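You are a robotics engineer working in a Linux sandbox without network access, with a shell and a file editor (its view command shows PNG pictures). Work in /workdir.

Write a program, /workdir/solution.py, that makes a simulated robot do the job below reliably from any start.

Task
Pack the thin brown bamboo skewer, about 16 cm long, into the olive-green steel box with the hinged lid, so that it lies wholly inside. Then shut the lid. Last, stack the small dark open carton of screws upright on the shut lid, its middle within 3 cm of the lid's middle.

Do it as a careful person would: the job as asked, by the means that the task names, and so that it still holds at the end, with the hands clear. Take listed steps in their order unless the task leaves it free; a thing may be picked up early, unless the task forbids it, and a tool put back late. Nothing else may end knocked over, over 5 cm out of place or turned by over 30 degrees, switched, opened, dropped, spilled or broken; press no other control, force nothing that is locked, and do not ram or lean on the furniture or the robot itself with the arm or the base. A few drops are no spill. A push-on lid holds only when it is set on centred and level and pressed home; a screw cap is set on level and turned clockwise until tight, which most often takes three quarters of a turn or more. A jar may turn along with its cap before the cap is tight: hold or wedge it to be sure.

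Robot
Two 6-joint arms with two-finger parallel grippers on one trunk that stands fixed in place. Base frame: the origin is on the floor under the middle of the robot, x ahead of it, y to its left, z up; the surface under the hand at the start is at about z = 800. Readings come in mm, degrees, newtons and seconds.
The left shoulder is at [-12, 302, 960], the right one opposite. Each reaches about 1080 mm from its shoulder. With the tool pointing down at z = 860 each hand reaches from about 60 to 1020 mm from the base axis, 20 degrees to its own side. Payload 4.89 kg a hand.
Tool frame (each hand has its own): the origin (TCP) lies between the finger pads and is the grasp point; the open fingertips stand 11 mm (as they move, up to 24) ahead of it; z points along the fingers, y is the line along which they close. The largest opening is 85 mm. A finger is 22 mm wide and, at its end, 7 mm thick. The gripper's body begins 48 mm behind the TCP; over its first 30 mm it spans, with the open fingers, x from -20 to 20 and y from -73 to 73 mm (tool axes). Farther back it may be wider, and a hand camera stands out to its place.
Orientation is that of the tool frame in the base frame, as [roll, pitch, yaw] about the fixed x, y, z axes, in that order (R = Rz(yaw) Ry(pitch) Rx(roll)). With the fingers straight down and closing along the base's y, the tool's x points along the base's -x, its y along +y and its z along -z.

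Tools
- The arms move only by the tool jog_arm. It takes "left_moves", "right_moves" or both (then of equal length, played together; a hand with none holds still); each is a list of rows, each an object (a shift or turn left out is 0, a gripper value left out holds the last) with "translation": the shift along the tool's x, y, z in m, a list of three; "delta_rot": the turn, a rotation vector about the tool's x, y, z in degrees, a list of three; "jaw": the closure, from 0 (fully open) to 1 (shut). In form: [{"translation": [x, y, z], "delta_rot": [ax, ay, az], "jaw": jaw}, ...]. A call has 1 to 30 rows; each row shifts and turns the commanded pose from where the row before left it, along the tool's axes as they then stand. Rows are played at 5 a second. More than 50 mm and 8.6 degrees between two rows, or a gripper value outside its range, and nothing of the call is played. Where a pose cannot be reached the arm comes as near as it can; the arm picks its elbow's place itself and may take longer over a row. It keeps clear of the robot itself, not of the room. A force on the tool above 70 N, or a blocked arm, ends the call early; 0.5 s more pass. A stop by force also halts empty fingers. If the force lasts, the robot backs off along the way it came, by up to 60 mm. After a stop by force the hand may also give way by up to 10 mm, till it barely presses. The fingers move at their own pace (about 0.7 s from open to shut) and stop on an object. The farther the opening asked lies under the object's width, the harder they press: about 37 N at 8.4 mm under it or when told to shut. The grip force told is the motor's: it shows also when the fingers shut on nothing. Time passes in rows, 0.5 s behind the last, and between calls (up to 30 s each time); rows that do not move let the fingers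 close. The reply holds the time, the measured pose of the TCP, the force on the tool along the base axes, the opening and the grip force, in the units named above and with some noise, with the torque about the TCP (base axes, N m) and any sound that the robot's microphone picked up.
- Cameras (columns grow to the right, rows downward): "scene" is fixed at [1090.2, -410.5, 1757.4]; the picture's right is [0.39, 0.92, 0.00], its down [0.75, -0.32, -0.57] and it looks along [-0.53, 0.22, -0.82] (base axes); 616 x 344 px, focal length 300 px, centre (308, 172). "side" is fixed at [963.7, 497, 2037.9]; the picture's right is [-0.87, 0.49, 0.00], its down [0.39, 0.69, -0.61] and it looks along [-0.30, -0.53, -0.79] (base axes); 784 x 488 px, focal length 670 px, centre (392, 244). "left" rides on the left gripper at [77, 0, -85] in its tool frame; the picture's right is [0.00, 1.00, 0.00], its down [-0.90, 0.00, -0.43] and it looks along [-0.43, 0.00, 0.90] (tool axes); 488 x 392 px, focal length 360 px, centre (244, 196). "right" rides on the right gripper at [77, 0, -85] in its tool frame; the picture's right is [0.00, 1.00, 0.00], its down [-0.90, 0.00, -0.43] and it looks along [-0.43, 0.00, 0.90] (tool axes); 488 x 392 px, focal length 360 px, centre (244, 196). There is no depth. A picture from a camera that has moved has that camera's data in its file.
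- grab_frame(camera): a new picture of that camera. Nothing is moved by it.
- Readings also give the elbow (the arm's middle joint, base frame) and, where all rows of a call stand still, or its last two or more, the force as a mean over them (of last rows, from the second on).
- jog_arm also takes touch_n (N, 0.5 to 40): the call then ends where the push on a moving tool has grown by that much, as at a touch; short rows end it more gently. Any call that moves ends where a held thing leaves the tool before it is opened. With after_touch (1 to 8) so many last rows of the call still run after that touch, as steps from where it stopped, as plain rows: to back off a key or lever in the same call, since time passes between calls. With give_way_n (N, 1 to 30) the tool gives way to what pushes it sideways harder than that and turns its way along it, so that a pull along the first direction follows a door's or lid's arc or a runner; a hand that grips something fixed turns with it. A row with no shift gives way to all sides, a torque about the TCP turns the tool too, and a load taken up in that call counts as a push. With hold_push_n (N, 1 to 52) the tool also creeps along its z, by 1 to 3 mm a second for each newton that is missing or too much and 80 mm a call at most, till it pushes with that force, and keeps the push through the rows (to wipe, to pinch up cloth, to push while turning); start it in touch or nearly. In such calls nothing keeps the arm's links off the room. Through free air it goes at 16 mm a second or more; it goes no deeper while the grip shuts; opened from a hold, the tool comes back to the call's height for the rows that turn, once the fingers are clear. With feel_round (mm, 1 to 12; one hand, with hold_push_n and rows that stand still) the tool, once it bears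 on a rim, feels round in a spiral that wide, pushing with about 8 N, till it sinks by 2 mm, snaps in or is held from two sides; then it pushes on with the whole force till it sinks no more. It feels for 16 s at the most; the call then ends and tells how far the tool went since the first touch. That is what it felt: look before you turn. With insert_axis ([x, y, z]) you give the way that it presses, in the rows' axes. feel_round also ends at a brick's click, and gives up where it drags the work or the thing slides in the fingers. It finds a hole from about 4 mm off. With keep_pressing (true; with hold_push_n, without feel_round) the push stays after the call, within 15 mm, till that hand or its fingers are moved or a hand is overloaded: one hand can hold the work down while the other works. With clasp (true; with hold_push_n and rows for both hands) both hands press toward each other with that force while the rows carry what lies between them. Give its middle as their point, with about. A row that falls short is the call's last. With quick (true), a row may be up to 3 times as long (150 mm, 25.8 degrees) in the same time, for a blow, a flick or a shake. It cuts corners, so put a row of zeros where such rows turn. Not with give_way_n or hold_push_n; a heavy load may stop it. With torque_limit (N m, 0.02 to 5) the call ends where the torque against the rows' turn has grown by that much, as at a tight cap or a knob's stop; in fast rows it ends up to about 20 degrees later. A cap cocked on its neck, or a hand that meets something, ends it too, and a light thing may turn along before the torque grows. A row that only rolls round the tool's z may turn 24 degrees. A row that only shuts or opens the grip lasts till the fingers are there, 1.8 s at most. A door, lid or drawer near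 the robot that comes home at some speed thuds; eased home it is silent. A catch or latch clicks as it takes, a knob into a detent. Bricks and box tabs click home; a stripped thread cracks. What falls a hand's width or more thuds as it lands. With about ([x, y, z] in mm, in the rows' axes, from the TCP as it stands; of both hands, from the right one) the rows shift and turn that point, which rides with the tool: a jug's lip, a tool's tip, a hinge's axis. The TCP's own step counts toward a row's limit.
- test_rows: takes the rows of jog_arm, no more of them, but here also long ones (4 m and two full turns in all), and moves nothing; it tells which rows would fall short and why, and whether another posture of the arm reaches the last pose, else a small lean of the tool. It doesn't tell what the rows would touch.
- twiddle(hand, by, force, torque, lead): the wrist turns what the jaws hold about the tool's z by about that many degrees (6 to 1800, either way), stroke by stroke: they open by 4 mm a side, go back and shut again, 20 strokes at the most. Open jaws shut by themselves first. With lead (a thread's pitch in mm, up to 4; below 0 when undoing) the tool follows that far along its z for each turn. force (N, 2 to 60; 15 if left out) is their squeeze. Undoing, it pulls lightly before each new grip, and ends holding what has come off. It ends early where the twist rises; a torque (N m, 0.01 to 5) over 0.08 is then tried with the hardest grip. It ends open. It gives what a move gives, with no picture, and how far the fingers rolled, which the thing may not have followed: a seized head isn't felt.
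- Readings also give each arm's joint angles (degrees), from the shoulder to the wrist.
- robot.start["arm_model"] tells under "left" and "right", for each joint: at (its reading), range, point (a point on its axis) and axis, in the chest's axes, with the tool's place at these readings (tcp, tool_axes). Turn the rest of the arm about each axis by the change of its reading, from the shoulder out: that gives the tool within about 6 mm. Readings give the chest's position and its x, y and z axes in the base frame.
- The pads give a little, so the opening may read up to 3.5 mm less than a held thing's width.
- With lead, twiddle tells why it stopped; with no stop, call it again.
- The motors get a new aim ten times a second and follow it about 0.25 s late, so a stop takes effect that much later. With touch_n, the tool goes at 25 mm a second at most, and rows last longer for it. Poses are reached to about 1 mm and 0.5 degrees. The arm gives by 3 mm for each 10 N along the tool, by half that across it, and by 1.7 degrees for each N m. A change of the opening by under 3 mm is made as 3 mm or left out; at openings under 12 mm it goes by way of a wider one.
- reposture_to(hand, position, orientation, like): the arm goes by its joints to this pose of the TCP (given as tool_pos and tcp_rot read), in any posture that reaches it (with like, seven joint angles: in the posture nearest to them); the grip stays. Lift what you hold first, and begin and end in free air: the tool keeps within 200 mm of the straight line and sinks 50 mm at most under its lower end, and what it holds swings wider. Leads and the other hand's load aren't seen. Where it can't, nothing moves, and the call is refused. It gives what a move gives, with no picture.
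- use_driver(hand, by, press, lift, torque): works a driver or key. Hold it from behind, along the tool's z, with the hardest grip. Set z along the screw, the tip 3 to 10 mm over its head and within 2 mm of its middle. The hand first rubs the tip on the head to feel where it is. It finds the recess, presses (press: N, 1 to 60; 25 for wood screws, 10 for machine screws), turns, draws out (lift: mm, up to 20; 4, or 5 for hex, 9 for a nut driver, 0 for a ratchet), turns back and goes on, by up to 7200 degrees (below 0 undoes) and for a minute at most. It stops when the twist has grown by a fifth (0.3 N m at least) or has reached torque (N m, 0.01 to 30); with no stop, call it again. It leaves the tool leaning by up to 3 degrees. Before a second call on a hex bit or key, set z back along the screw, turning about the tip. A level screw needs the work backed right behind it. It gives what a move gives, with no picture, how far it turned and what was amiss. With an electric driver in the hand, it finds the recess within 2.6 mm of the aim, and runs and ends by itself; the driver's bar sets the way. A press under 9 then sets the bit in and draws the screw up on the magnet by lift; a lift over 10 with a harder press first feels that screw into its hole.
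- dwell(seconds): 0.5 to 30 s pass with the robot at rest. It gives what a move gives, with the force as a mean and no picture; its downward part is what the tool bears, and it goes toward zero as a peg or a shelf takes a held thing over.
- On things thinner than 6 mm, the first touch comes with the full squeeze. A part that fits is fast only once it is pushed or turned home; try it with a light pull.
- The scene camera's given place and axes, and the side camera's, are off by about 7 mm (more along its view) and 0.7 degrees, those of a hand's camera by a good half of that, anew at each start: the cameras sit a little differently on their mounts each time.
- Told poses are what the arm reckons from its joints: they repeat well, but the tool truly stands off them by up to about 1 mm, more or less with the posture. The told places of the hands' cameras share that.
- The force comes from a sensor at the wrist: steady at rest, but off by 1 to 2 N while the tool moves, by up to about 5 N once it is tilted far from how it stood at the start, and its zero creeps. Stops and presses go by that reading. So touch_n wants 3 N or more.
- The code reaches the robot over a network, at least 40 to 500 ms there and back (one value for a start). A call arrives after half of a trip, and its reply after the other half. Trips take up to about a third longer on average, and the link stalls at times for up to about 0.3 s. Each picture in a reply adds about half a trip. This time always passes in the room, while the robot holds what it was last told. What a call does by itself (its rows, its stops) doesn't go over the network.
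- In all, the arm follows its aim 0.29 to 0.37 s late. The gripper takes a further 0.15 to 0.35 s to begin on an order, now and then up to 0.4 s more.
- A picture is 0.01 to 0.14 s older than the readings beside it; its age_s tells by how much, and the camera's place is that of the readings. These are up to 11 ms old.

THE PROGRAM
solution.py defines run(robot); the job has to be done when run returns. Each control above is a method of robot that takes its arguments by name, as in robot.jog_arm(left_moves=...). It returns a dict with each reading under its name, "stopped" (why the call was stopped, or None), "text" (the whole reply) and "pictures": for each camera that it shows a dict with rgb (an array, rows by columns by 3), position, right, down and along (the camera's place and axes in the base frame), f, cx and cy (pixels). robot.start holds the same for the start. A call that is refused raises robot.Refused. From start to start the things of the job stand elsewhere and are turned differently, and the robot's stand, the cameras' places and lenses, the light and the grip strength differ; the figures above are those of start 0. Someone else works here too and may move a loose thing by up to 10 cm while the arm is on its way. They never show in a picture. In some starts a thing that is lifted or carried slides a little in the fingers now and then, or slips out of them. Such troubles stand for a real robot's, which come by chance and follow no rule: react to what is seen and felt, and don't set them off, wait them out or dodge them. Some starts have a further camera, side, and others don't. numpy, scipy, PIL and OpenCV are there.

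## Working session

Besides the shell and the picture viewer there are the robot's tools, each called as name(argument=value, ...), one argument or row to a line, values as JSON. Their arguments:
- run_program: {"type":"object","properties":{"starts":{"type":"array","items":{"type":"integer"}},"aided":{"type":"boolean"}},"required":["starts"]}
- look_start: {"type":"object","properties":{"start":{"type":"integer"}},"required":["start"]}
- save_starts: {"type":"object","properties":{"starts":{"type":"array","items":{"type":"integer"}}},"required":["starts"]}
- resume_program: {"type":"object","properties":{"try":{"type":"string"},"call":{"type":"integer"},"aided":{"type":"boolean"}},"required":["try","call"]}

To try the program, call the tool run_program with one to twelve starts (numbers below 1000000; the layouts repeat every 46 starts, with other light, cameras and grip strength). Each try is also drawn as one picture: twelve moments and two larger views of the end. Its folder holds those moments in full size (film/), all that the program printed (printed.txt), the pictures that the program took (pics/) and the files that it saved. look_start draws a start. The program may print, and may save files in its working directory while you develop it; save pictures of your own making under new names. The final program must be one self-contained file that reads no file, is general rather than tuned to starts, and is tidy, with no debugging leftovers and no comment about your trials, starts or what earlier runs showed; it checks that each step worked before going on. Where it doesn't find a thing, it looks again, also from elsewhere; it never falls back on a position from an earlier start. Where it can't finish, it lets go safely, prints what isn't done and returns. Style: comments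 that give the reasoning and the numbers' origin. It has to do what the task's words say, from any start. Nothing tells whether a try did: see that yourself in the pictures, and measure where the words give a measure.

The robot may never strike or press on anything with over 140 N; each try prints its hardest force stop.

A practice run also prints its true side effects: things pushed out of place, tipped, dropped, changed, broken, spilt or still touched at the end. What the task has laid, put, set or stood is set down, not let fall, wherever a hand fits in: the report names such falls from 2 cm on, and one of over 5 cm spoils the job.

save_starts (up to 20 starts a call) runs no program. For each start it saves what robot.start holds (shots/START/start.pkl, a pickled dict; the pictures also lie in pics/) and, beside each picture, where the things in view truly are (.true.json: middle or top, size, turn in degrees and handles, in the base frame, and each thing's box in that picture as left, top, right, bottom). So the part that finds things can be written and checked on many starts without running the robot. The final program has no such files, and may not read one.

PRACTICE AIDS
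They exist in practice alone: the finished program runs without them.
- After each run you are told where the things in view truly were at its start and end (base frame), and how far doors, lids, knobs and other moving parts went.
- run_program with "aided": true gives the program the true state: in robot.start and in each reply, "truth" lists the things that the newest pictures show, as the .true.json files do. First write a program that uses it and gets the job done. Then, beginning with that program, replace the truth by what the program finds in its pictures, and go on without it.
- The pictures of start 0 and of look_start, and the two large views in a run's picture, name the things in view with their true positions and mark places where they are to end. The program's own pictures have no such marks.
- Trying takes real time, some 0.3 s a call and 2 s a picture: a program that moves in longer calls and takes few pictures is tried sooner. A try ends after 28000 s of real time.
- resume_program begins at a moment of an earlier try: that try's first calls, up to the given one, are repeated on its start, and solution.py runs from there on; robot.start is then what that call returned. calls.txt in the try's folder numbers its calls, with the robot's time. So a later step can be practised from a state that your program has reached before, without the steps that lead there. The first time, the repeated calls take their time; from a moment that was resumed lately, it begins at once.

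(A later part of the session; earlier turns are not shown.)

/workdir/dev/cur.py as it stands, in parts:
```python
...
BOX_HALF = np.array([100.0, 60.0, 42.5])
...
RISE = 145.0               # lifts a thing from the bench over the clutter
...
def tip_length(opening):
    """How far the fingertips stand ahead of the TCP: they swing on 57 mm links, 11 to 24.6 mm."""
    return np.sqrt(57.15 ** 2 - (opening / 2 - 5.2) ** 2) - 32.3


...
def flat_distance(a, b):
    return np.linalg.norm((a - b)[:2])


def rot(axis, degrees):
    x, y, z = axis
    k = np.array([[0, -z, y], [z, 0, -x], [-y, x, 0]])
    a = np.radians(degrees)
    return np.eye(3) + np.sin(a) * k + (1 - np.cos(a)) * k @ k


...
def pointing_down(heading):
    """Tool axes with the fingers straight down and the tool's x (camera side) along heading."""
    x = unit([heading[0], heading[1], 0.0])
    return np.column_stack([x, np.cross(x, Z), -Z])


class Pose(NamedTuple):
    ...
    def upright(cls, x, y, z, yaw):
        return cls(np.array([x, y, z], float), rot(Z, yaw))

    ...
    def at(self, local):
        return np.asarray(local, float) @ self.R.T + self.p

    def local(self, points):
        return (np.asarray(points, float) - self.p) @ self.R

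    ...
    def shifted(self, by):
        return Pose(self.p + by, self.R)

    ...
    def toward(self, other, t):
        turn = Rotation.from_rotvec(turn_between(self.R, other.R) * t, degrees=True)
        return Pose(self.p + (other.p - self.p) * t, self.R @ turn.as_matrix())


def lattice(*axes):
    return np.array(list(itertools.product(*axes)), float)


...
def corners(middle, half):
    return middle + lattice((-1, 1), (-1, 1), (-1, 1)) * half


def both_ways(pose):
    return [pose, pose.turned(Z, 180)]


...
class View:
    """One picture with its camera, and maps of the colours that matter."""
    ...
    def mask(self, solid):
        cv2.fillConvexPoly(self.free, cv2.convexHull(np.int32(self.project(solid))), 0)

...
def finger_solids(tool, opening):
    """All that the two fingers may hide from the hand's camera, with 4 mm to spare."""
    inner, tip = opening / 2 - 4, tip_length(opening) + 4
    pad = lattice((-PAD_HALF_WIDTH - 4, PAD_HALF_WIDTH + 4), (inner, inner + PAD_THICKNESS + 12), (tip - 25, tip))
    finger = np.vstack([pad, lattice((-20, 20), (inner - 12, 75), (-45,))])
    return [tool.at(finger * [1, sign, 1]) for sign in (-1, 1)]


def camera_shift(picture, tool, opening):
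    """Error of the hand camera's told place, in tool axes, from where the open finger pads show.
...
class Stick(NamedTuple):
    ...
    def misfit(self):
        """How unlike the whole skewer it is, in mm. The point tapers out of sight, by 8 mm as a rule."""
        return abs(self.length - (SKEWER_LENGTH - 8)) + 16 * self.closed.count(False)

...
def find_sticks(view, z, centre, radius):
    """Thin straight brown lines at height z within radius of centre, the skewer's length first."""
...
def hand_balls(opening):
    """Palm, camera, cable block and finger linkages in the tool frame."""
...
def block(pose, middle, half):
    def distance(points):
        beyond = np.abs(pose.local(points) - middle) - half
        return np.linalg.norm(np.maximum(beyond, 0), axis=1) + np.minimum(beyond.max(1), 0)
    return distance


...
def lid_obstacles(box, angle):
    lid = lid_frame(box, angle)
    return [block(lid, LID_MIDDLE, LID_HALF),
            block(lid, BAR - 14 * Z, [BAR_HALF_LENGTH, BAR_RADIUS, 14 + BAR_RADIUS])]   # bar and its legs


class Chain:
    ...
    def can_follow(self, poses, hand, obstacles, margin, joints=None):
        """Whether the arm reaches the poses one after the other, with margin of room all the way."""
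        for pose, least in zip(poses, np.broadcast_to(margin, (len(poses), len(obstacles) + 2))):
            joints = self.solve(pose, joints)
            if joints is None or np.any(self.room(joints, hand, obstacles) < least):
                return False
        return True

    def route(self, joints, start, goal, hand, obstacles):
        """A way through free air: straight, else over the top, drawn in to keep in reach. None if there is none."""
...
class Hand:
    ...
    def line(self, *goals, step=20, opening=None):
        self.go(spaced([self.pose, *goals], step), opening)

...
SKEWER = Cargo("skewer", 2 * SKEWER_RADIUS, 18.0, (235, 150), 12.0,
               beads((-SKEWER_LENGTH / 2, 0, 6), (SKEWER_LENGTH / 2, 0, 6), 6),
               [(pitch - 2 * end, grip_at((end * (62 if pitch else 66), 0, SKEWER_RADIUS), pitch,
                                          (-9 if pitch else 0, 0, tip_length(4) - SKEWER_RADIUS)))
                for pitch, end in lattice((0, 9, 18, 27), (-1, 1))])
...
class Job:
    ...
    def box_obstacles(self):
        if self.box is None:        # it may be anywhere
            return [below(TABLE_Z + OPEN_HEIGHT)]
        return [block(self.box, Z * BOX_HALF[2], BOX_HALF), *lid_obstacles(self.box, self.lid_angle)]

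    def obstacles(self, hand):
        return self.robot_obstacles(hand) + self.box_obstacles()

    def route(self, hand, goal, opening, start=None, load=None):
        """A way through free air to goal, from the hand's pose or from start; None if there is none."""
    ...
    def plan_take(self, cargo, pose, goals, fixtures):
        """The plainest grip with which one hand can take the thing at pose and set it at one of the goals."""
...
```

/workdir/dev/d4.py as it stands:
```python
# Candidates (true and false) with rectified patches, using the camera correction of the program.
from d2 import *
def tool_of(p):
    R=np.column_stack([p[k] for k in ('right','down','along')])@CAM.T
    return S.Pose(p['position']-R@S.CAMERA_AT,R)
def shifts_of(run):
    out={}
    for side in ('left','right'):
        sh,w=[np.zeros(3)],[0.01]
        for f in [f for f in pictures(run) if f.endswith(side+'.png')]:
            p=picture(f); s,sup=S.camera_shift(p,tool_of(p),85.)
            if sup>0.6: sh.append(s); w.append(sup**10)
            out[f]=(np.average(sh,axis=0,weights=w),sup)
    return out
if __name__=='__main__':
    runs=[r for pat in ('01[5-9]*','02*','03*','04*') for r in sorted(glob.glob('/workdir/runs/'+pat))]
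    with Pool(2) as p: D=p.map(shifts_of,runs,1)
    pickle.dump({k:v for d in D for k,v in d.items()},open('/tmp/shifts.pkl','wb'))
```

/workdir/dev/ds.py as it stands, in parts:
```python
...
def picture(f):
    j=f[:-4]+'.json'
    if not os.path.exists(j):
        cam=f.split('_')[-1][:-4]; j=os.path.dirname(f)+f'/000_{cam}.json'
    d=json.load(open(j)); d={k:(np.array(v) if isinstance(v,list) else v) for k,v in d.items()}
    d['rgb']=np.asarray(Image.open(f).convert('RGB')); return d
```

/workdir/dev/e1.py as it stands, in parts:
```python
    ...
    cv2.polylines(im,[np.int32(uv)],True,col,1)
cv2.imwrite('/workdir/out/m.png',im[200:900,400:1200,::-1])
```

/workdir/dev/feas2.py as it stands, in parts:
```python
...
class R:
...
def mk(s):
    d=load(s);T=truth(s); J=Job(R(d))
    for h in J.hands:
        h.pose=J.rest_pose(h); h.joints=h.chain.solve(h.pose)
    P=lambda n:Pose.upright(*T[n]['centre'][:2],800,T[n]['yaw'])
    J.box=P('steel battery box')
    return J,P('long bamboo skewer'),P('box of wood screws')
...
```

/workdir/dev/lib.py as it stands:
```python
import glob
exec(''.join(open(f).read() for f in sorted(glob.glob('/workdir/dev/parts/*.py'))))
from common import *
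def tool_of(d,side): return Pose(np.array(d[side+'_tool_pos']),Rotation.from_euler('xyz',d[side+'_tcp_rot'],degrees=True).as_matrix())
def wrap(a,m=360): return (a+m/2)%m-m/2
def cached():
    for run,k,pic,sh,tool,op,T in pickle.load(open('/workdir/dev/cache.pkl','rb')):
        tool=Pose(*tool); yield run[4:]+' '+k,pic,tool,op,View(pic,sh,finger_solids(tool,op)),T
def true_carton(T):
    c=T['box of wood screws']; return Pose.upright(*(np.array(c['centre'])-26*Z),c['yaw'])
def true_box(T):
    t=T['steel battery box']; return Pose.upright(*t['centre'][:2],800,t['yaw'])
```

View /workdir/out/m_a.png

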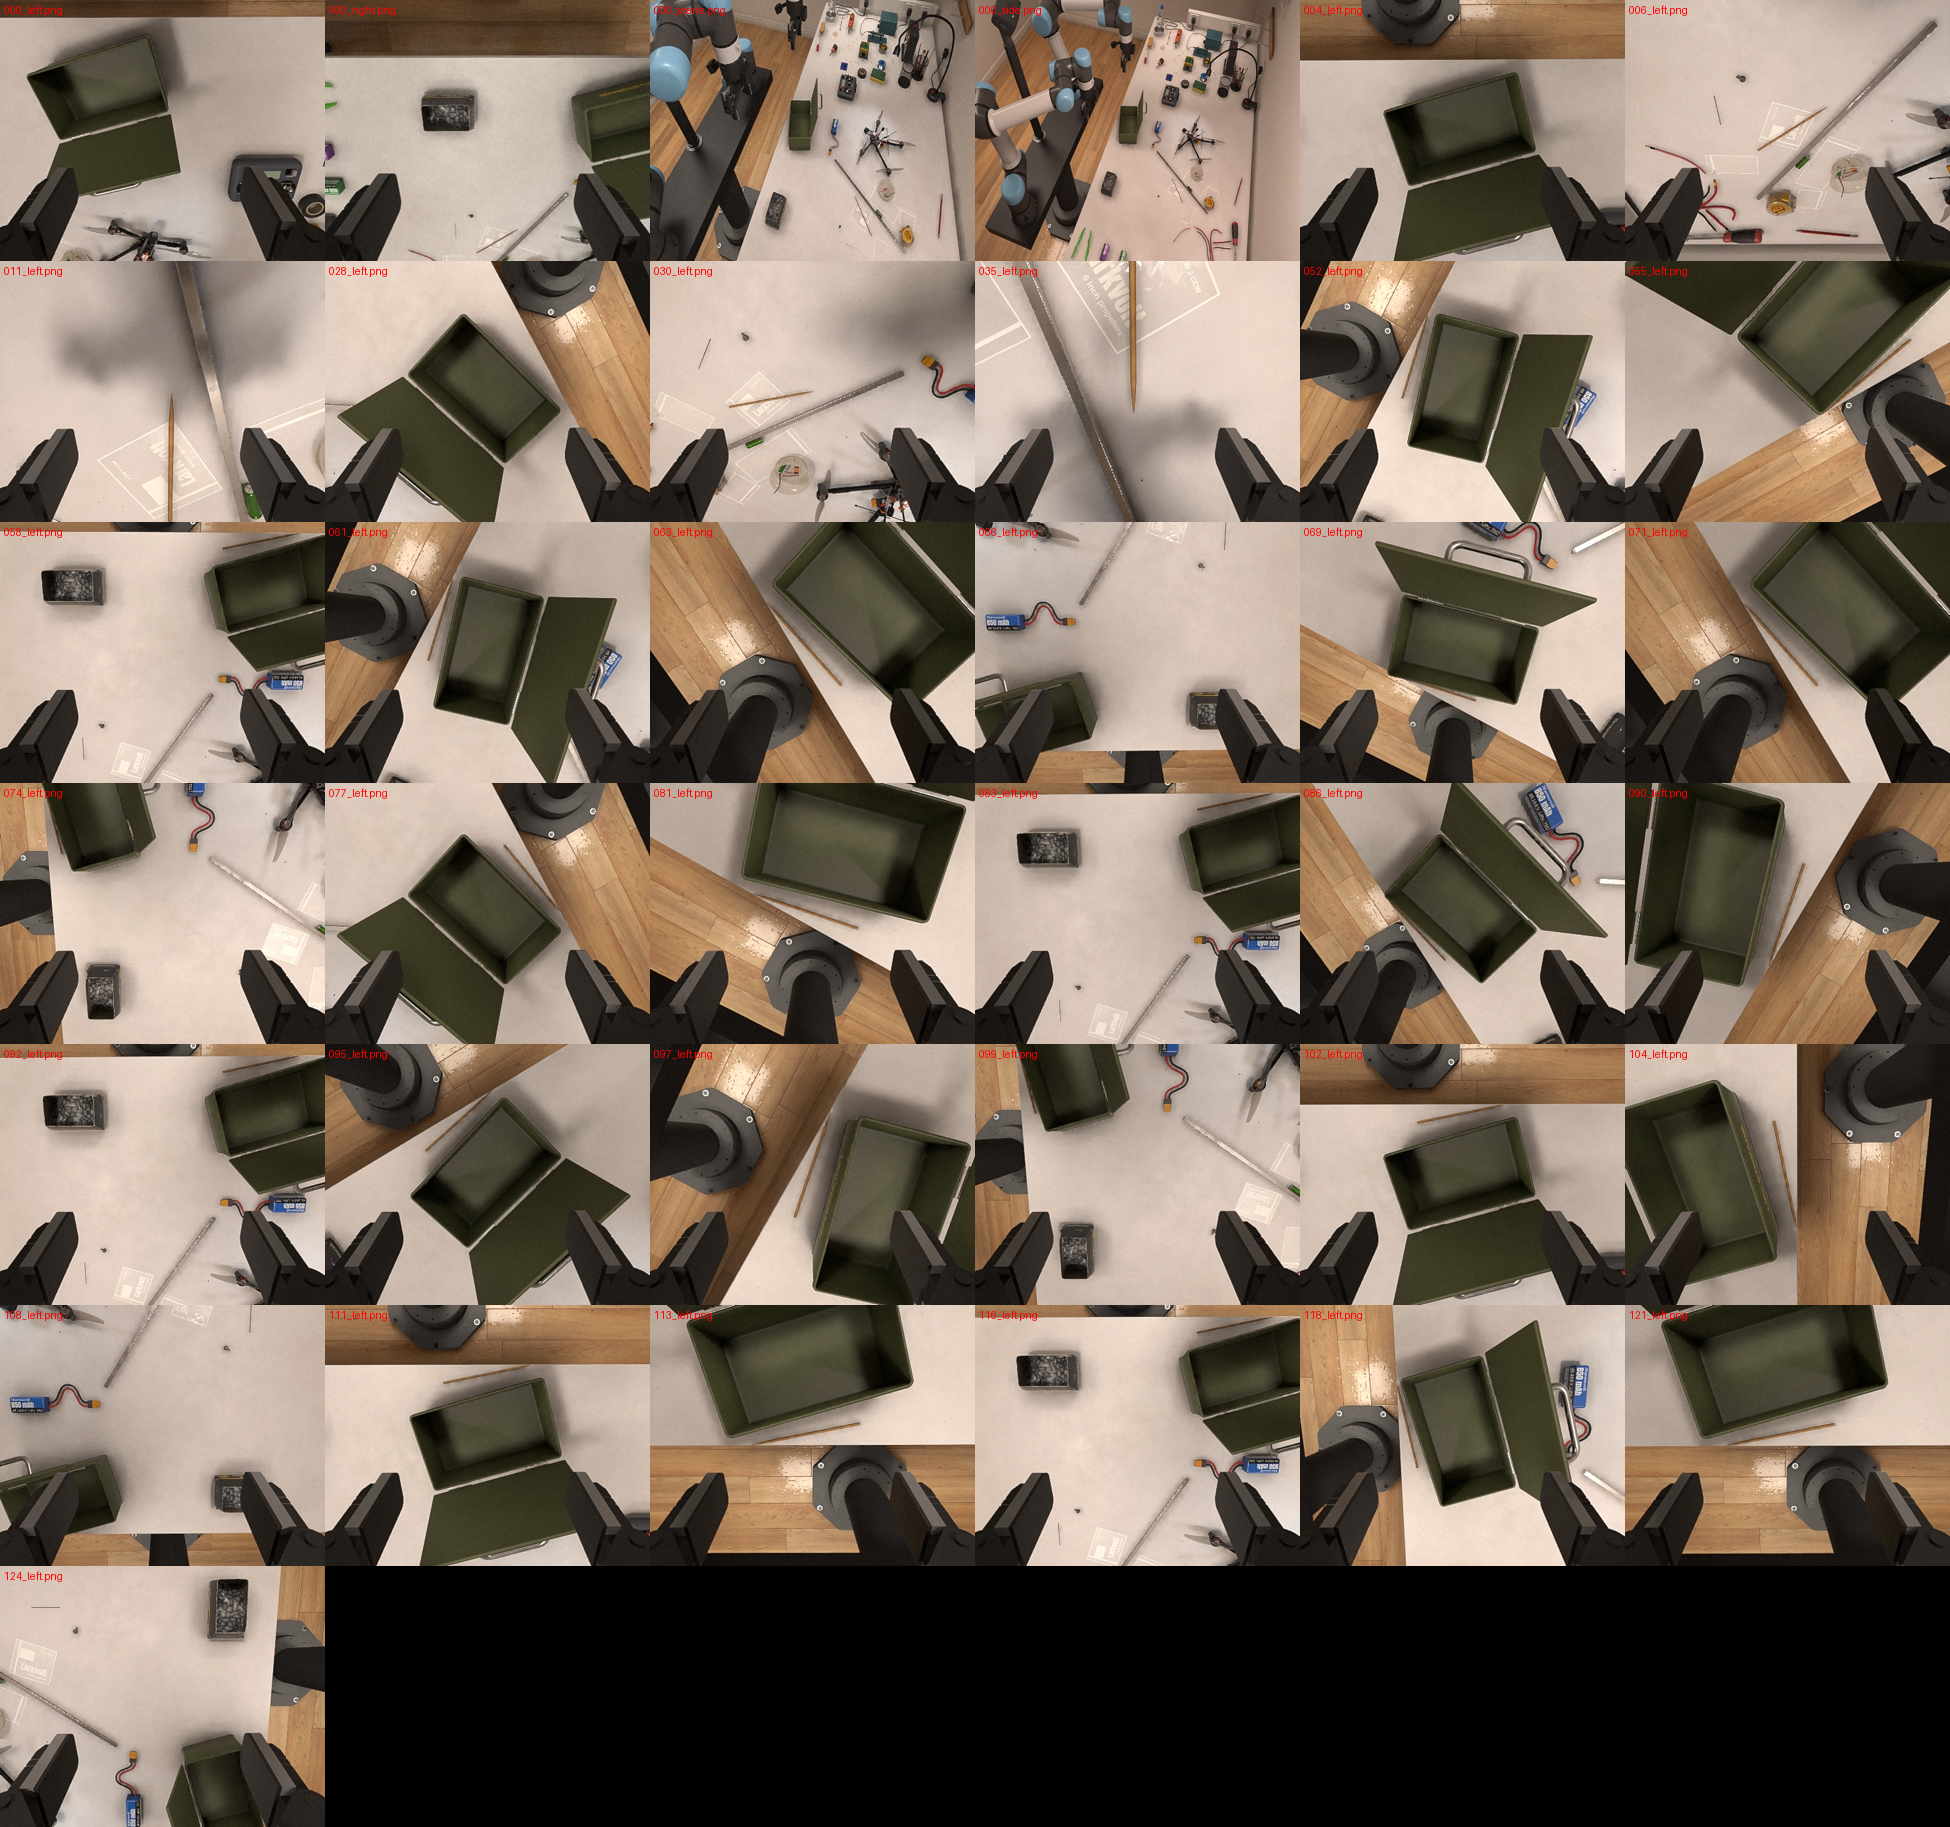

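View /workdir/out/m_b.png

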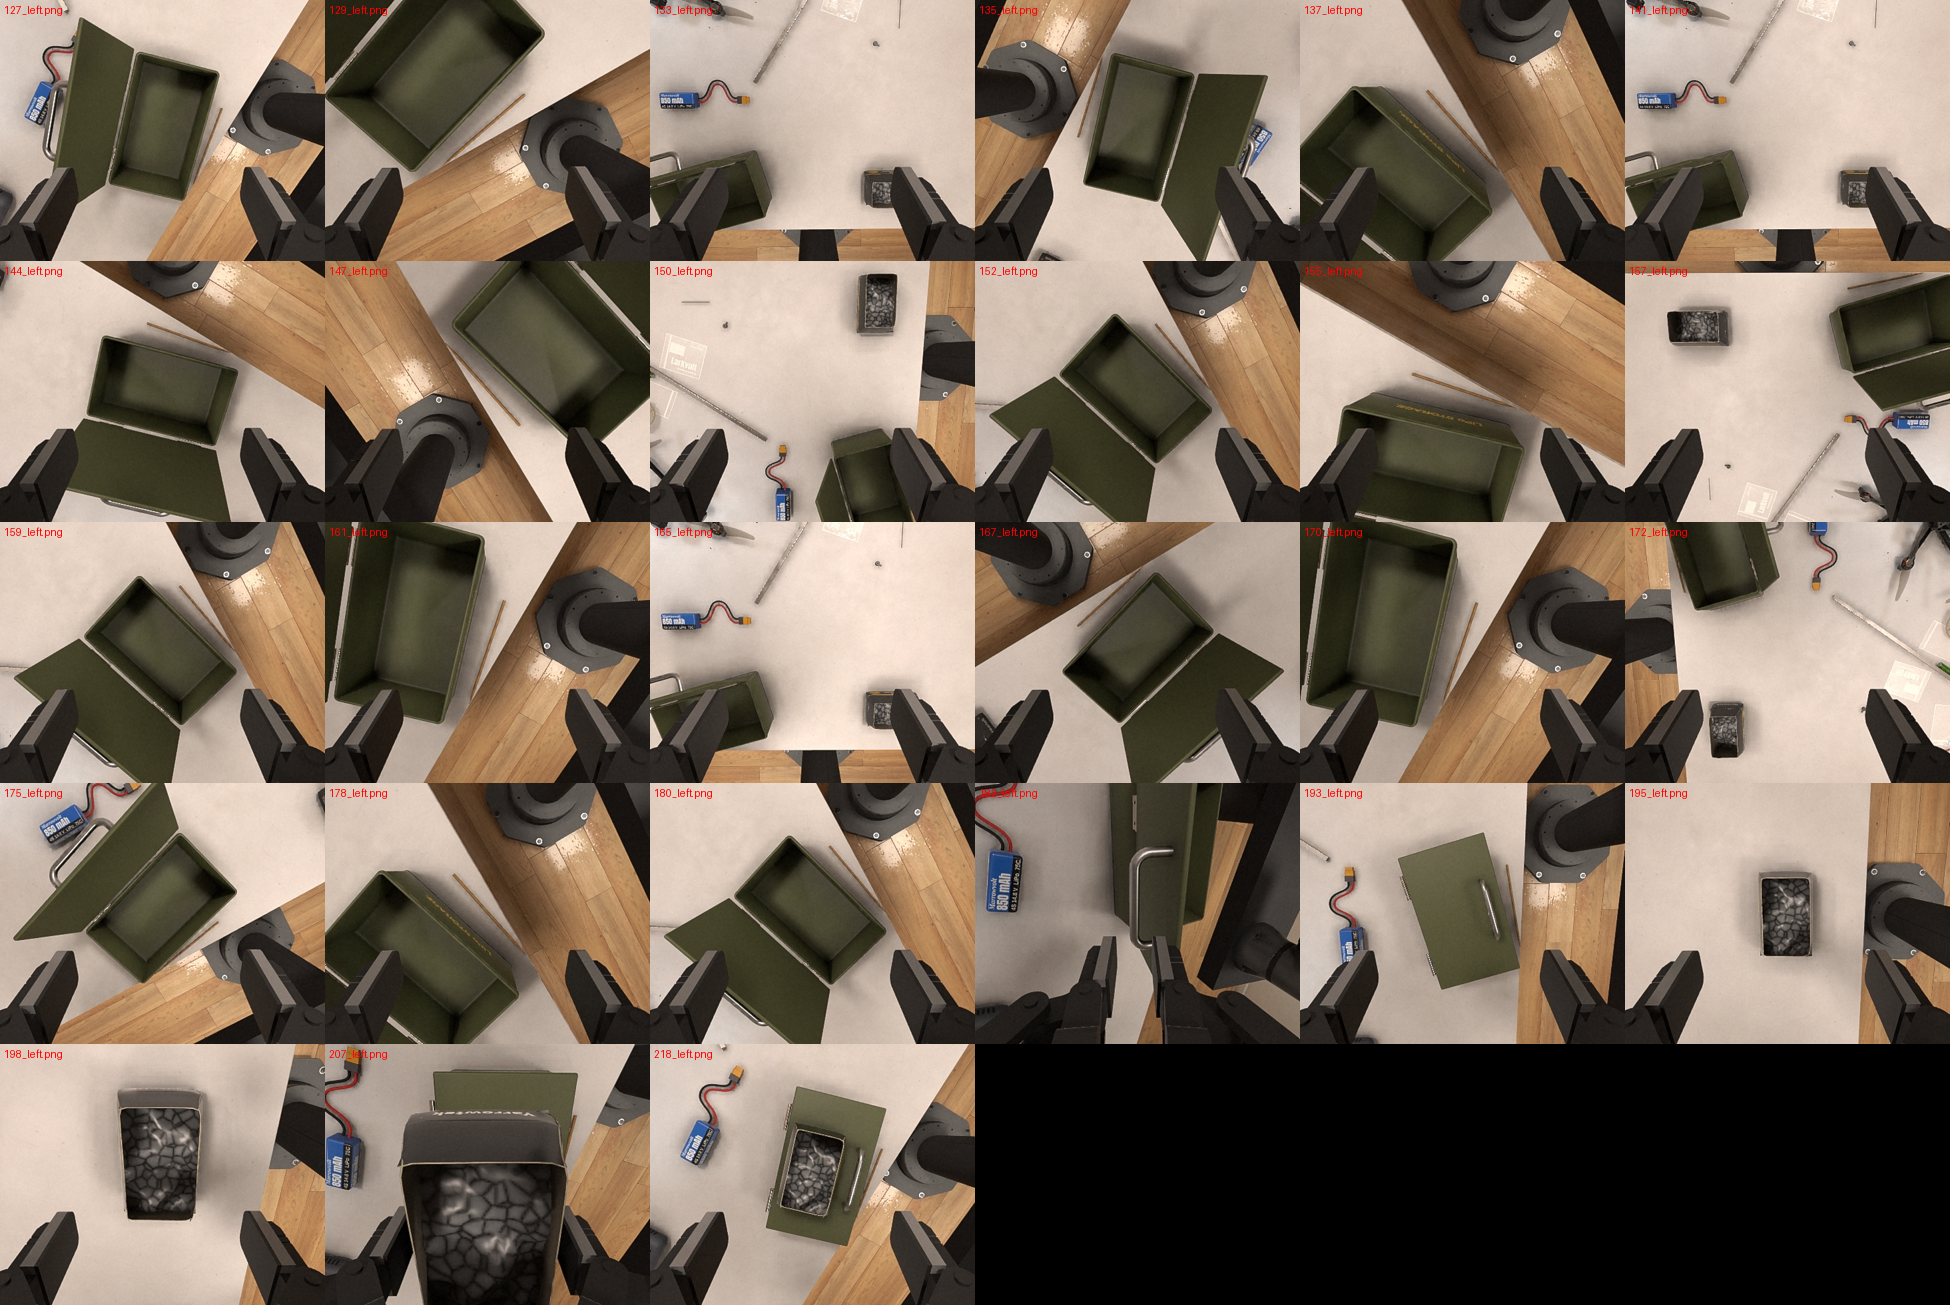

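View /workdir/runs/050_start56234/film.png

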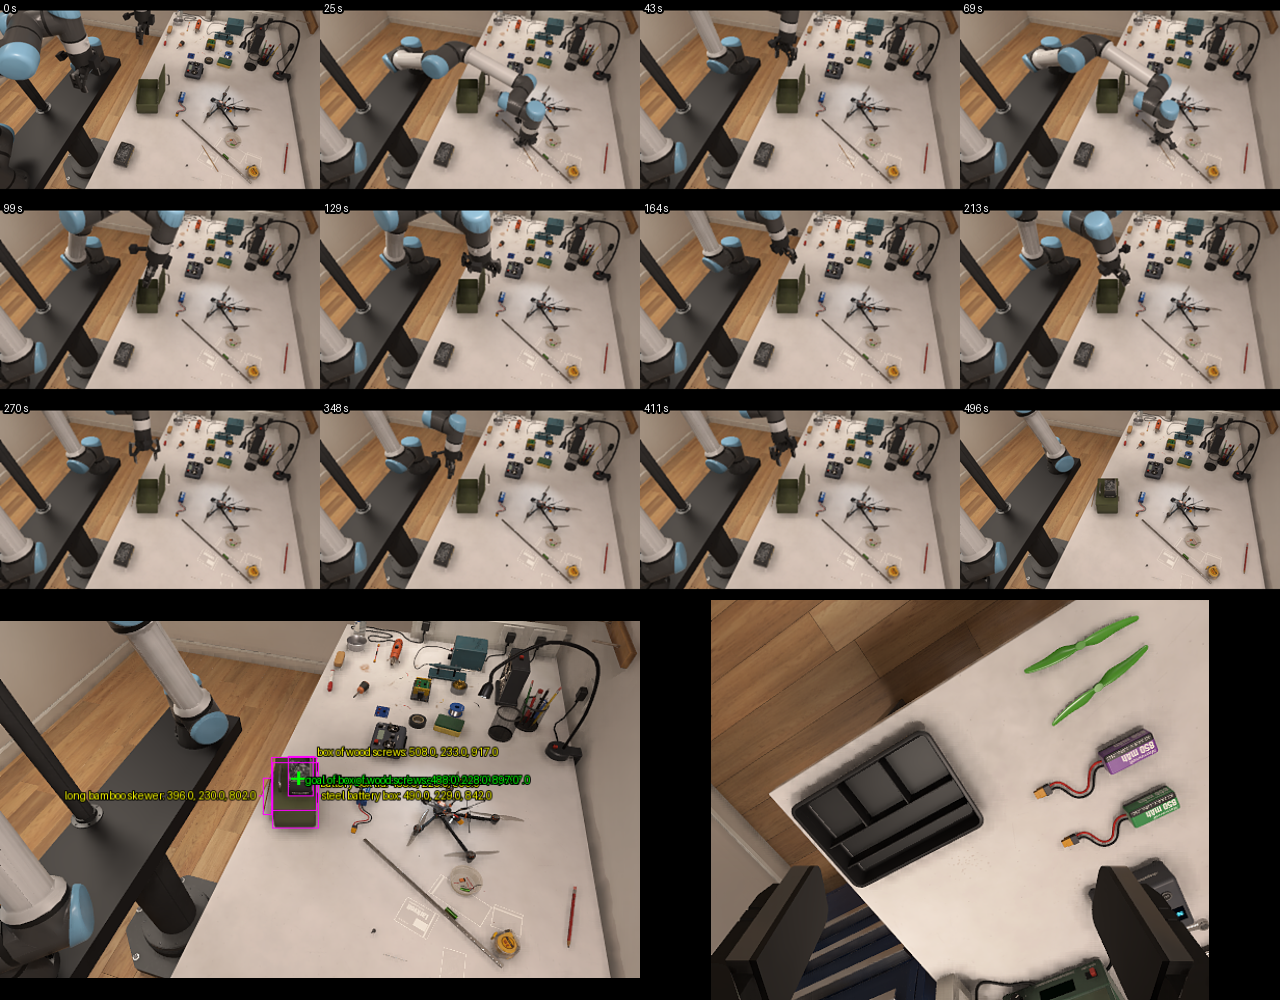

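```bash
cd /workdir/dev && ls && cat build.py ed.py && cat ds.py | head -40 && cat > e2.py <<'E'
from c1 import *
from d4 import tool_of
import glob
run='/workdir/runs/050_start56234/pics/'
box=S.Pose.upright(490.5,229.5,800,-74)
for n in (55,63,137,155,178):
    f=run+'%03d_left.png'%n; p=picture(f); t=tool_of(p); s,w=S.camera_shift(p,t,85)
    v=S.View(p,t.R@s,S.finger_solids(t,85))
    v.mask(box.at(S.corners(S.HINGE,[100,5,5])))
    for st in S.find_sticks(v,803,np.array([396,230,0]),240)[:3]:
        print(n,box.local(st.ends).round()[:,:2].tolist(),round(st.length),st.closed,round(st.misfit(),1))
E
python3 e2.py
```

```text
b1.py
b2.py
bag.py
build.py
c1.py
c2.py
c3.py
c4.py
c5.py
c6.py
c7.py
c8.py
cache.pkl
cache.py
col.py
common.py
cur.py
d1.py
d10.py
d11.py
d12.py
d13.py
d2.py
d3.py
d4.py
d5.py
d6.py
d7.py
d8.py
d9.py
dbg1.py
devtail.py
ds.py
e1.py
e10.py
e11.py
e12.py
e13.py
e14.py
e15.py
e16.py
e17.py
e18.py
e19.py
e2.py
e20.py
e21.py
e22.py
e23.py
e24.py
e25.py
e26.py
e27.py
e3.py
e4.py
e5.py
e6.py
e7.py
e8.py
e9.py
ed.py
ev1.py
ev2.py
exp2.py
exp3.py
exp4.py
exp5.py
exp6.py
exp_tail.py
feas.py
feas2.py
final_v1.py
final_v2.py
final_v3.py
inj1.py
kin.py
lg.py
lib.py
m.py
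mkcur.py
mkexp.py
mot.py
moved.py
ov.py
ov2.py
parts
parts_v2
piv.py
q.py
sheet.py
slides.py
sm.py
st.py
t1.py
w1.py
w2.py
w3.py
x1.py
import glob,sys,re
src=''.join(open(f).read() for f in sorted(glob.glob('/workdir/dev/parts/*.py')))
if len(sys.argv)>1 and sys.argv[1]=='final':
    src=''.join(l for l in src.splitlines(True) if not re.match(r'\s*trace\(',l))
else:
    src+=open('/workdir/dev/devtail.py').read()
open('/workdir/solution.py','w').write(src)
def sub(part,*pairs):
    import glob
    p=glob.glob('/workdir/dev/parts/%s*'%part)[0]; s=open(p).read()
    for a,b in zip(pairs[::2],pairs[1::2]):
        assert s.count(a)==1,(s.count(a),a)
        s=s.replace(a,b)
    open(p,'w').write(s)
def between(part,a,b,new):
    import glob
    p=glob.glob('/workdir/dev/parts/%s*'%part)[0]; s=open(p).read()
    assert s.count(a)==1,(s.count(a),a)
    i=s.index(a); j=s.index(b,i+1)
    open(p,'w').write(s[:i]+new+s[j:])
import sys, glob, json, os, numpy as np, cv2
from PIL import Image
def pictures(pattern='/workdir/runs/*'):
    for run in sorted(glob.glob(pattern)):
        for f in sorted(glob.glob(run+'/pics/*.png')):
            yield f
def picture(f):
    j=f[:-4]+'.json'
    if not os.path.exists(j):
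        cam=f.split('_')[-1][:-4]; j=os.path.dirname(f)+f'/000_{cam}.json'
    d=json.load(open(j)); d={k:(np.array(v) if isinstance(v,list) else v) for k,v in d.items()}
    d['rgb']=np.asarray(Image.open(f).convert('RGB')); return d
55 [[-81.0, -85.0], [51.0, -96.0]] 132 (True, True) 14.0
63 [[-86.0, -86.0], [48.0, -97.0]] 135 (True, True) 11.0
137 [[-89.0, -85.0], [50.0, -96.0]] 140 (True, True) 6.0
137 [[58.0, -50.0], [-78.0, -50.0]] 136 (True, True) 10.0
137 [[-78.0, -50.0], [58.0, -50.0]] 136 (True, True) 10.0
155 [[-92.0, -86.0], [55.0, -98.0]] 148 (True, True) 2.0
155 [[67.0, -48.0], [-61.0, -49.0]] 128 (True, True) 18.0
155 [[-61.0, -49.0], [67.0, -48.0]] 128 (True, True) 18.0
178 [[57.0, -50.0], [-87.0, -51.0]] 144 (True, True) 2.0
178 [[-87.0, -51.0], [57.0, -50.0]] 144 (True, True) 2.0
178 [[-88.0, -85.0], [50.0, -96.0]] 138 (True, True) 8.0
```

View /workdir/runs/050_start56234/pics/178_left.png

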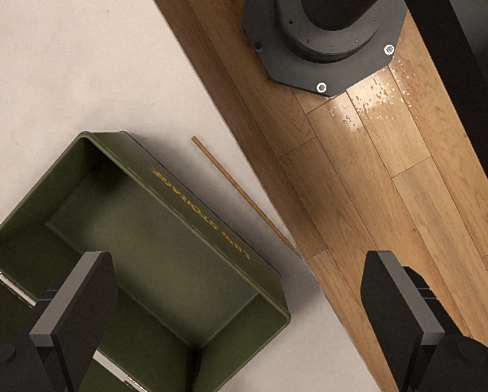

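```bash
cd /workdir/dev && cp -r parts parts_v3 && cat devtail.py inj1.py mkexp.py; sed -n 1,60p feas2.py; grep -n "trace(" parts/*.py | head -40; ls /workdir/shots | head -60 | tr '\n' ' '
```

```text
# ---- development only
import pickle, time
LOG=[]; STATE={'n':0}
def fmt(a):
    if isinstance(a,Pose):
        e=Rotation.from_matrix(a.R).as_euler('xyz',degrees=True)
        return '(%.1f %.1f %.1f|%.0f %.0f %.1f)'%(*a.p,*e)
    if isinstance(a,(list,tuple)): return '['+' '.join(map(fmt,a))+']'
    if isinstance(a,(float,np.floating)): return '%.2f'%a
    return str(a)
def trace(*a): LOG.append('%s %s'%(STATE.get('clock'),' '.join(map(fmt,a))))
NAMES={'long bamboo skewer':'sk','steel battery box':'box','battery box lid':'lid','box of wood screws':'ct'}
class Spy:
    def __init__(s,robot): s.r=robot; s.start=robot.start; s.Refused=robot.Refused; s.last=dict(robot.start)
    def jog_arm(s,**k):
        r=s.r.jog_arm(**k); s.last.update(r); STATE['clock']=r['clock']
        h=[l for l in r['text'].split('\n') if l.startswith('heard') or 'out of reach' in l]
        if 'out of reach' in r['text']: trace('   q',r['left_joint angles'],r['right_joint angles'])
        if h or (r['stopped'] and 'as was asked' not in r['stopped']): trace('   !!',h,r['stopped'])
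        return r
    def test_rows(s,**k):
        r=s.r.test_rows(**k); trace('   test',r['text']); return r
    def grab_frame(s,camera):
        r=s.r.grab_frame(camera=camera); d=dict(s.last,**r); d.pop('arm_model',None)
        pickle.dump(d,open('g%02d_%s.pkl'%(STATE['n'],camera),'wb'))
        trace('  pic %d %s'%(STATE['n'],camera),*['%s %s %s'%(NAMES[t['name']],t['centre'],t.get('yaw',t.get('now'))) for t in r.get('truth',[]) if t['name'] in NAMES])
        STATE['n']+=1
        return r
_run=run
def run(robot):
    t=time.process_time()
    try: _run(Spy(robot))
    finally:
        trace('cpu',time.process_time()-t)
        open('log.txt','w').write('\n'.join(LOG)+'\n')
_leave=Job.leave
def leave(s):
    h,p=s.tried[0]; s.look_at(np.r_[p.p[:2]+[20,-25],800],330); _leave(s)
Job.leave=leave
_run2=run
def run(robot):
    P=robot.start.setdefault('pictures',{})
    if len(P)<3:
        for side in ('left','right'):
            if robot.start[side+'_grip_width']<80: robot.start.update(robot.jog_arm(**{side+'_moves':[{'jaw':0}]}))
        P={}
        for c in ('left','right','scene'): P.update(robot.grab_frame(camera=c)['pictures'])
        robot.start['pictures']=P
    _run2(robot)

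# ---- fault injection: beliefs shifted as if someone had moved the thing after it was seen
CNT={}
def rng_for(s,key):
    return np.random.default_rng([SEED,int(abs(s.robot.start['left_tool_pos'][0])*10),len(key),ord(key[0]),CNT[key]])
def jog(s,key,when):
    CNT[key]=CNT.get(key,0)+1
    if CNT[key] not in when: return None
    r=rng_for(s,key); a=r.uniform(0,360); v=rot(Z,a)@X*r.uniform(15,100); trace('INJECT',key,v.round()); return v
_fs,_fc,_ps,_tk=Job.find_skewer,Job.find_carton,Job.plan_swing,Job.take
def fs(s):
    p=_fs(s); v=jog(s,'skewer',(1,))
    if v is not None: p=s.last_seen['skewer']=p.shifted(v*[-1 if v[0]>0 else 1,1,1])
    return p
def fc(s):
    p=_fc(s); v=jog(s,'carton',(1,))
    if v is not None: p=s.last_seen['carton']=p.shifted(v)
    return p
def ps(s,angles):
    v=jog(s,'lid',(1,))
    if v is not None: s.box=s.box.shifted(v)
    return _ps(s,angles)
def tk(s,cargo,*a):
    r=_tk(s,cargo,*a); v=jog(s,'box'+cargo.name,(1,))
    if v is not None: s.box=s.box.shifted(v)
    return r
Job.find_skewer,Job.find_carton,Job.plan_swing,Job.take=fs,fc,ps,tk
import glob,sys
src=''.join(open(f).read() for f in sorted(glob.glob('/workdir/dev/parts/*.py')))
open('/workdir/solution.py','w').write(src+'\n'+sys.argv[2]+'\n'+open(sys.argv[1]).read())
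from lib import *
import time,sys
def trace(*a): pass
class R:
    def __init__(s,d): s.start=d
camera_shift=lambda *a:(np.zeros(3),0)
def mk(s):
    d=load(s);T=truth(s); J=Job(R(d))
    for h in J.hands:
        h.pose=J.rest_pose(h); h.joints=h.chain.solve(h.pose)
    P=lambda n:Pose.upright(*T[n]['centre'][:2],800,T[n]['yaw'])
    J.box=P('steel battery box')
    return J,P('long bamboo skewer'),P('box of wood screws')
def desc(p):
    if not p: return 'NONE'
    h,take,held,path=p; g=held.inverse
    return '%s pitch %d along %d z %d'%(h.side[0],round(np.degrees(np.arcsin(g.R[0,2]))),g.p[0],g.p[2])
if __name__=='__main__':
  for s in (map(int,sys.argv[1:]) if sys.argv[1:] else range(46)):
    J,sk,ct=mk(s); t=time.time()
    ends=[block(J.box,[sg*98.5,0,42.5],[1.5,60,42.5]) for sg in(-1,1)]+lid_obstacles(J.box,105)
    a=desc(J.plan_take(SKEWER,sk,both_ways(J.box.shifted(4*Z)),ends))
    try: h,g,p=J.plan_swing(np.linspace(105,0,29)); b=h.side[0]+str(g)
    except Setback: b='NOSWING'
    J.lid_angle=0
    c=desc(J.plan_take(CARTON,ct,both_ways(J.box@Pose.upright(0,17,91,0)),[]))
    print(s,J.box.p[:2],round(J.box.yaw),sk.p[:2],ct.p[:2],'|',a,'|',b,'|',c,'| %.1f'%(time.time()-t),flush=True)
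parts/40_job.py:195:            trace('box', fit.pose, fit.support, fit.lid_angle)
parts/40_job.py:204:        trace('refit', fit.pose, fit.support, fit.lid_angle)
parts/40_job.py:225:                trace('sticks', [(s.pose, round(s.length), s.closed) for s in sticks])
parts/40_job.py:245:                trace('carton', fits)
parts/40_job.py:325:                    trace('relay', spot)
parts/40_job.py:337:        trace('take', hand.side, take, held.inverse)
parts/40_job.py:343:        trace('width', hand.opening)
parts/40_job.py:368:        trace('last', [(stick.pose, stick.length, stick.closed) for stick in sticks])
parts/40_job.py:390:        trace('last', carton, support)
parts/40_job.py:421:        trace('touch', hand.pose, put)
parts/40_job.py:462:                    trace('nudge', hand.side, begin, end)
parts/40_job.py:496:        trace('swing', hand.side, grip)
parts/40_job.py:509:        trace('width', hand.opening, hand.force)
parts/40_job.py:516:        trace('swung', hand.pose, arc[-1], hand.force)
0 1 10 1000 1001 1002 1003 1004 1005 1006 1007 11 12 13 14 15 16 17 18 19 2 20 21 22 23 24 25 26 27 28 29 3 30 31 32 33 34 35 36 37 38 39 4 40 41 42 43 44 45 46 47 48 49 5 50 51 6 7 8 9 
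```

```bash
cd /workdir/dev && cat lib.py | head -30; sed -n '/def nudge/,/return False/p' parts/40_job.py; sed -n '/def carry/,/def take/p' parts/40_job.py; grep -n "class Cargo" -A45 parts/*.py | head -5; nproc
```

```text
import glob
exec(''.join(open(f).read() for f in sorted(glob.glob('/workdir/dev/parts/*.py'))))
from common import *
def tool_of(d,side): return Pose(np.array(d[side+'_tool_pos']),Rotation.from_euler('xyz',d[side+'_tcp_rot'],degrees=True).as_matrix())
def wrap(a,m=360): return (a+m/2)%m-m/2
def cached():
    for run,k,pic,sh,tool,op,T in pickle.load(open('/workdir/dev/cache.pkl','rb')):
        tool=Pose(*tool); yield run[4:]+' '+k,pic,tool,op,View(pic,sh,finger_solids(tool,op)),T
def true_carton(T):
    c=T['box of wood screws']; return Pose.upright(*(np.array(c['centre'])-26*Z),c['yaw'])
def true_box(T):
    t=T['steel battery box']; return Pose.upright(*t['centre'][:2],800,t['yaw'])
    def nudge(self, carton, goals):
        """Slide the carton along its length, out from beside the box, till the fingers fit round it."""
        view = self.look_at(carton.p, 420)
        for distance, way in itertools.product(range(40, 181, 20), both_ways(carton)):
            # The carton itself hides the first 25 mm of the bench ahead.
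            ahead = way.at(lattice(CARTON_HALF[0] + np.arange(25, distance + 10, 5), np.arange(-25, 26, 5), [0]))
            moved = way.shifted(distance * way.R[:, 0])
            if not (view and view.bare(ahead) and self.plan_take(CARTON, moved, goals, [])):
                continue
            for hand, side in itertools.product(sorted(self.hands, key=self.change_cost), (1, -1)):
                # The back of a shut finger pushes; it stands 15 mm off the hand's axis there.
                begin = way @ Pose(np.array([-CARTON_HALF[0] - 30, 0, 38]), pointing_down(side * Y))
                end = begin.shifted((distance + 15) * way.R[:, 0])
                stroke = [begin.shifted(RISE * Z), begin, begin.toward(end, 0.5), end, end.shifted(RISE * Z)]
                path = (hand.chain.can_follow(stroke, hand_balls(0), self.obstacles(hand), 5)
                        and self.route(hand, stroke[0], 0))
                if path:
                    trace('nudge', hand.side, begin, end)
                    self.travel(hand, path, 0)
                    hand.line(begin.shifted(60 * Z))
                    if hand.probe(begin) or hand.probe(end, touch=20):
                        raise Setback("something is in the way of sliding the carton")
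                    hand.line(end.shifted(-10 * way.R[:, 0]), stroke[-1], step=10)
                    self.last_seen[CARTON.name] = moved
                    return True
        return False
    def carry(self, cargo, pose, find, goals, fixtures):
        """Take the thing at pose to one of goals(), by way of a bare spot if no one grip does it."""
        plan = self.plan_take(cargo, pose, goals(), fixtures())
        if plan is None:
            for spot in self.bare_spots()[:12]:
                plan = (self.plan_take(cargo, spot, goals(), fixtures())
                        and self.plan_take(cargo, pose, both_ways(spot), self.box_obstacles()))
                if plan:
                    trace('relay', spot)
                    hand, held = self.take(cargo, *plan)
                    self.put(hand, cargo, held, lambda: both_ways(spot), self.box_obstacles)
                    plan = self.plan_take(cargo, find(), goals(), fixtures())
                    break
        if plan is None:
            raise Setback(f"no arm can bring the {cargo.name} to the box")
        hand, held = self.take(cargo, *plan)
        self.put(hand, cargo, held, goals, fixtures)

    def take(self, cargo, hand, take, held, path):
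parts/40_job.py:2:class Cargo(NamedTuple):
parts/40_job.py-3-    """A thing to carry. Its frame stands on its underside, with x along its length."""
parts/40_job.py-4-    name: str
parts/40_job.py-5-    width: float        # between the pads
parts/40_job.py-6-    opening: float      # of the fingers as they come and go
2
```

```bash
cd /workdir/dev && cat > f1.py <<'E'
from feas2 import *
from multiprocessing import Pool
PRESS=[Pose(np.array([45,0,4.])-ax@np.array([off,0,tip_length(0)]),ax)
       for pitch,off in ((0,0),(9,4),(-9,-4)) for side in (1,-1) for ax in [pointing_down(side*Y)@rot(Y,pitch)]]
def edge_of(sk): return sk.p[0]-518
def slide(J,pose,goals,ends,edge,lid,margin=3):
    for distance,way in itertools.product(range(40,181,20),both_ways(pose)):
        ahead=way.at(lattice(77+np.arange(5,distance+10,5),[-5,5],[0]))
        if (np.abs(J.box.local(ahead)[:,:2])<BOX_HALF[:2]).all(1).any() or ahead[:,0].min()<edge: continue
        moved=way.shifted(distance*way.R[:,0])
        J.lid_angle=lid; ok=False
        for hand,pr in itertools.product(J.hands,PRESS):
            b=way@pr; e=b.shifted(distance*way.R[:,0])
            st=[b.shifted(RISE*Z),b.shifted(40*Z),b,b.toward(e,.5),e,e.shifted(RISE*Z)]
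            if hand.chain.can_follow(st,hand_balls(0),J.obstacles(hand),margin) and J.route(hand,st[0],0): ok=True;break
        J.lid_angle=105
        if ok and J.plan_take(SKEWER,moved,goals,ends): return distance
def w(k):
    rng=np.random.default_rng(k); s=k%46
    J,sk,ct=mk(s); edge=edge_of(sk)
    ends=[block(J.box,[sg*98.5,0,42.5],[1.5,60,42.5]) for sg in(-1,1)]+lid_obstacles(J.box,105)
    goals=both_ways(J.box.shifted(4*Z))
    while True:
        yaw=rng.normal(0,15) if rng.random()<.6 else rng.uniform(0,180)
        loc=Pose.upright(rng.uniform(-220,220),rng.uniform(-170,220),0,yaw); p=J.box@loc
        pts=loc.at(np.outer(np.linspace(-77,77,20),X))
        if not (np.abs(pts[:,:2])<BOX_HALF[:2]+2).all(1).any() and J.box.at(pts)[:,0].min()>edge: break
    spots=[Pose.upright(x,y,800,a) for x,y,a in ((600,-200,0),(600,-200,60),(640,0,120),(520,200,0),(640,0,0),(560,-40,60),(560,240,120))]
    spots=[q for q in spots if flat_distance(q.p,J.box.p)>240]
    def relay(lid):
        J.lid_angle=lid
        r=any(J.plan_take(SKEWER,p,both_ways(q),J.box_obstacles()) for q in spots[:3]); J.lid_angle=105; return r
    if J.plan_take(SKEWER,p,goals,ends): r='direct'
    elif relay(105): r='relay'
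    elif slide(J,p,goals,ends,edge,105): r='slide'
    elif relay(0): r='shutrelay'
    elif slide(J,p,goals,ends,edge,0): r='shutslide'
    else: r='none'
    return k,r,loc.p[0],loc.p[1],loc.yaw
if __name__=='__main__':
    with Pool(2) as P: R_=P.map(w,range(400),4)
    pickle.dump(R_,open('/tmp/f1.pkl','wb'))
    import collections; print(collections.Counter(r[1] for r in R_))
    im=np.full((1000,1300,3),255,np.uint8); T=lambda x,y:(int(650+2*x),int(550-2*y))
    cv2.rectangle(im,T(-100,-60),T(100,60),(0,0,0),2)
    col=dict(direct=(225,225,225),relay=(170,170,170),slide=(0,170,0),shutrelay=(255,0,0),shutslide=(255,0,255),none=(0,0,255))
    for name,c in col.items():
        for k,r,x,y,a in R_:
            if r==name:
                d=77*np.array([np.cos(np.radians(a)),np.sin(np.radians(a))]); cv2.line(im,T(x-d[0],y-d[1]),T(x+d[0],y+d[1]),c,1,cv2.LINE_AA)
    cv2.imwrite('/workdir/out/m.png',im)
E
time timeout 570 python3 f1.py
```

```text
Counter({'direct': 306, 'shutrelay': 34, 'relay': 27, 'slide': 26, 'shutslide': 5, 'none': 2})
real	3m10.217s
user	6m6.488s
sys	0m6.002s
```

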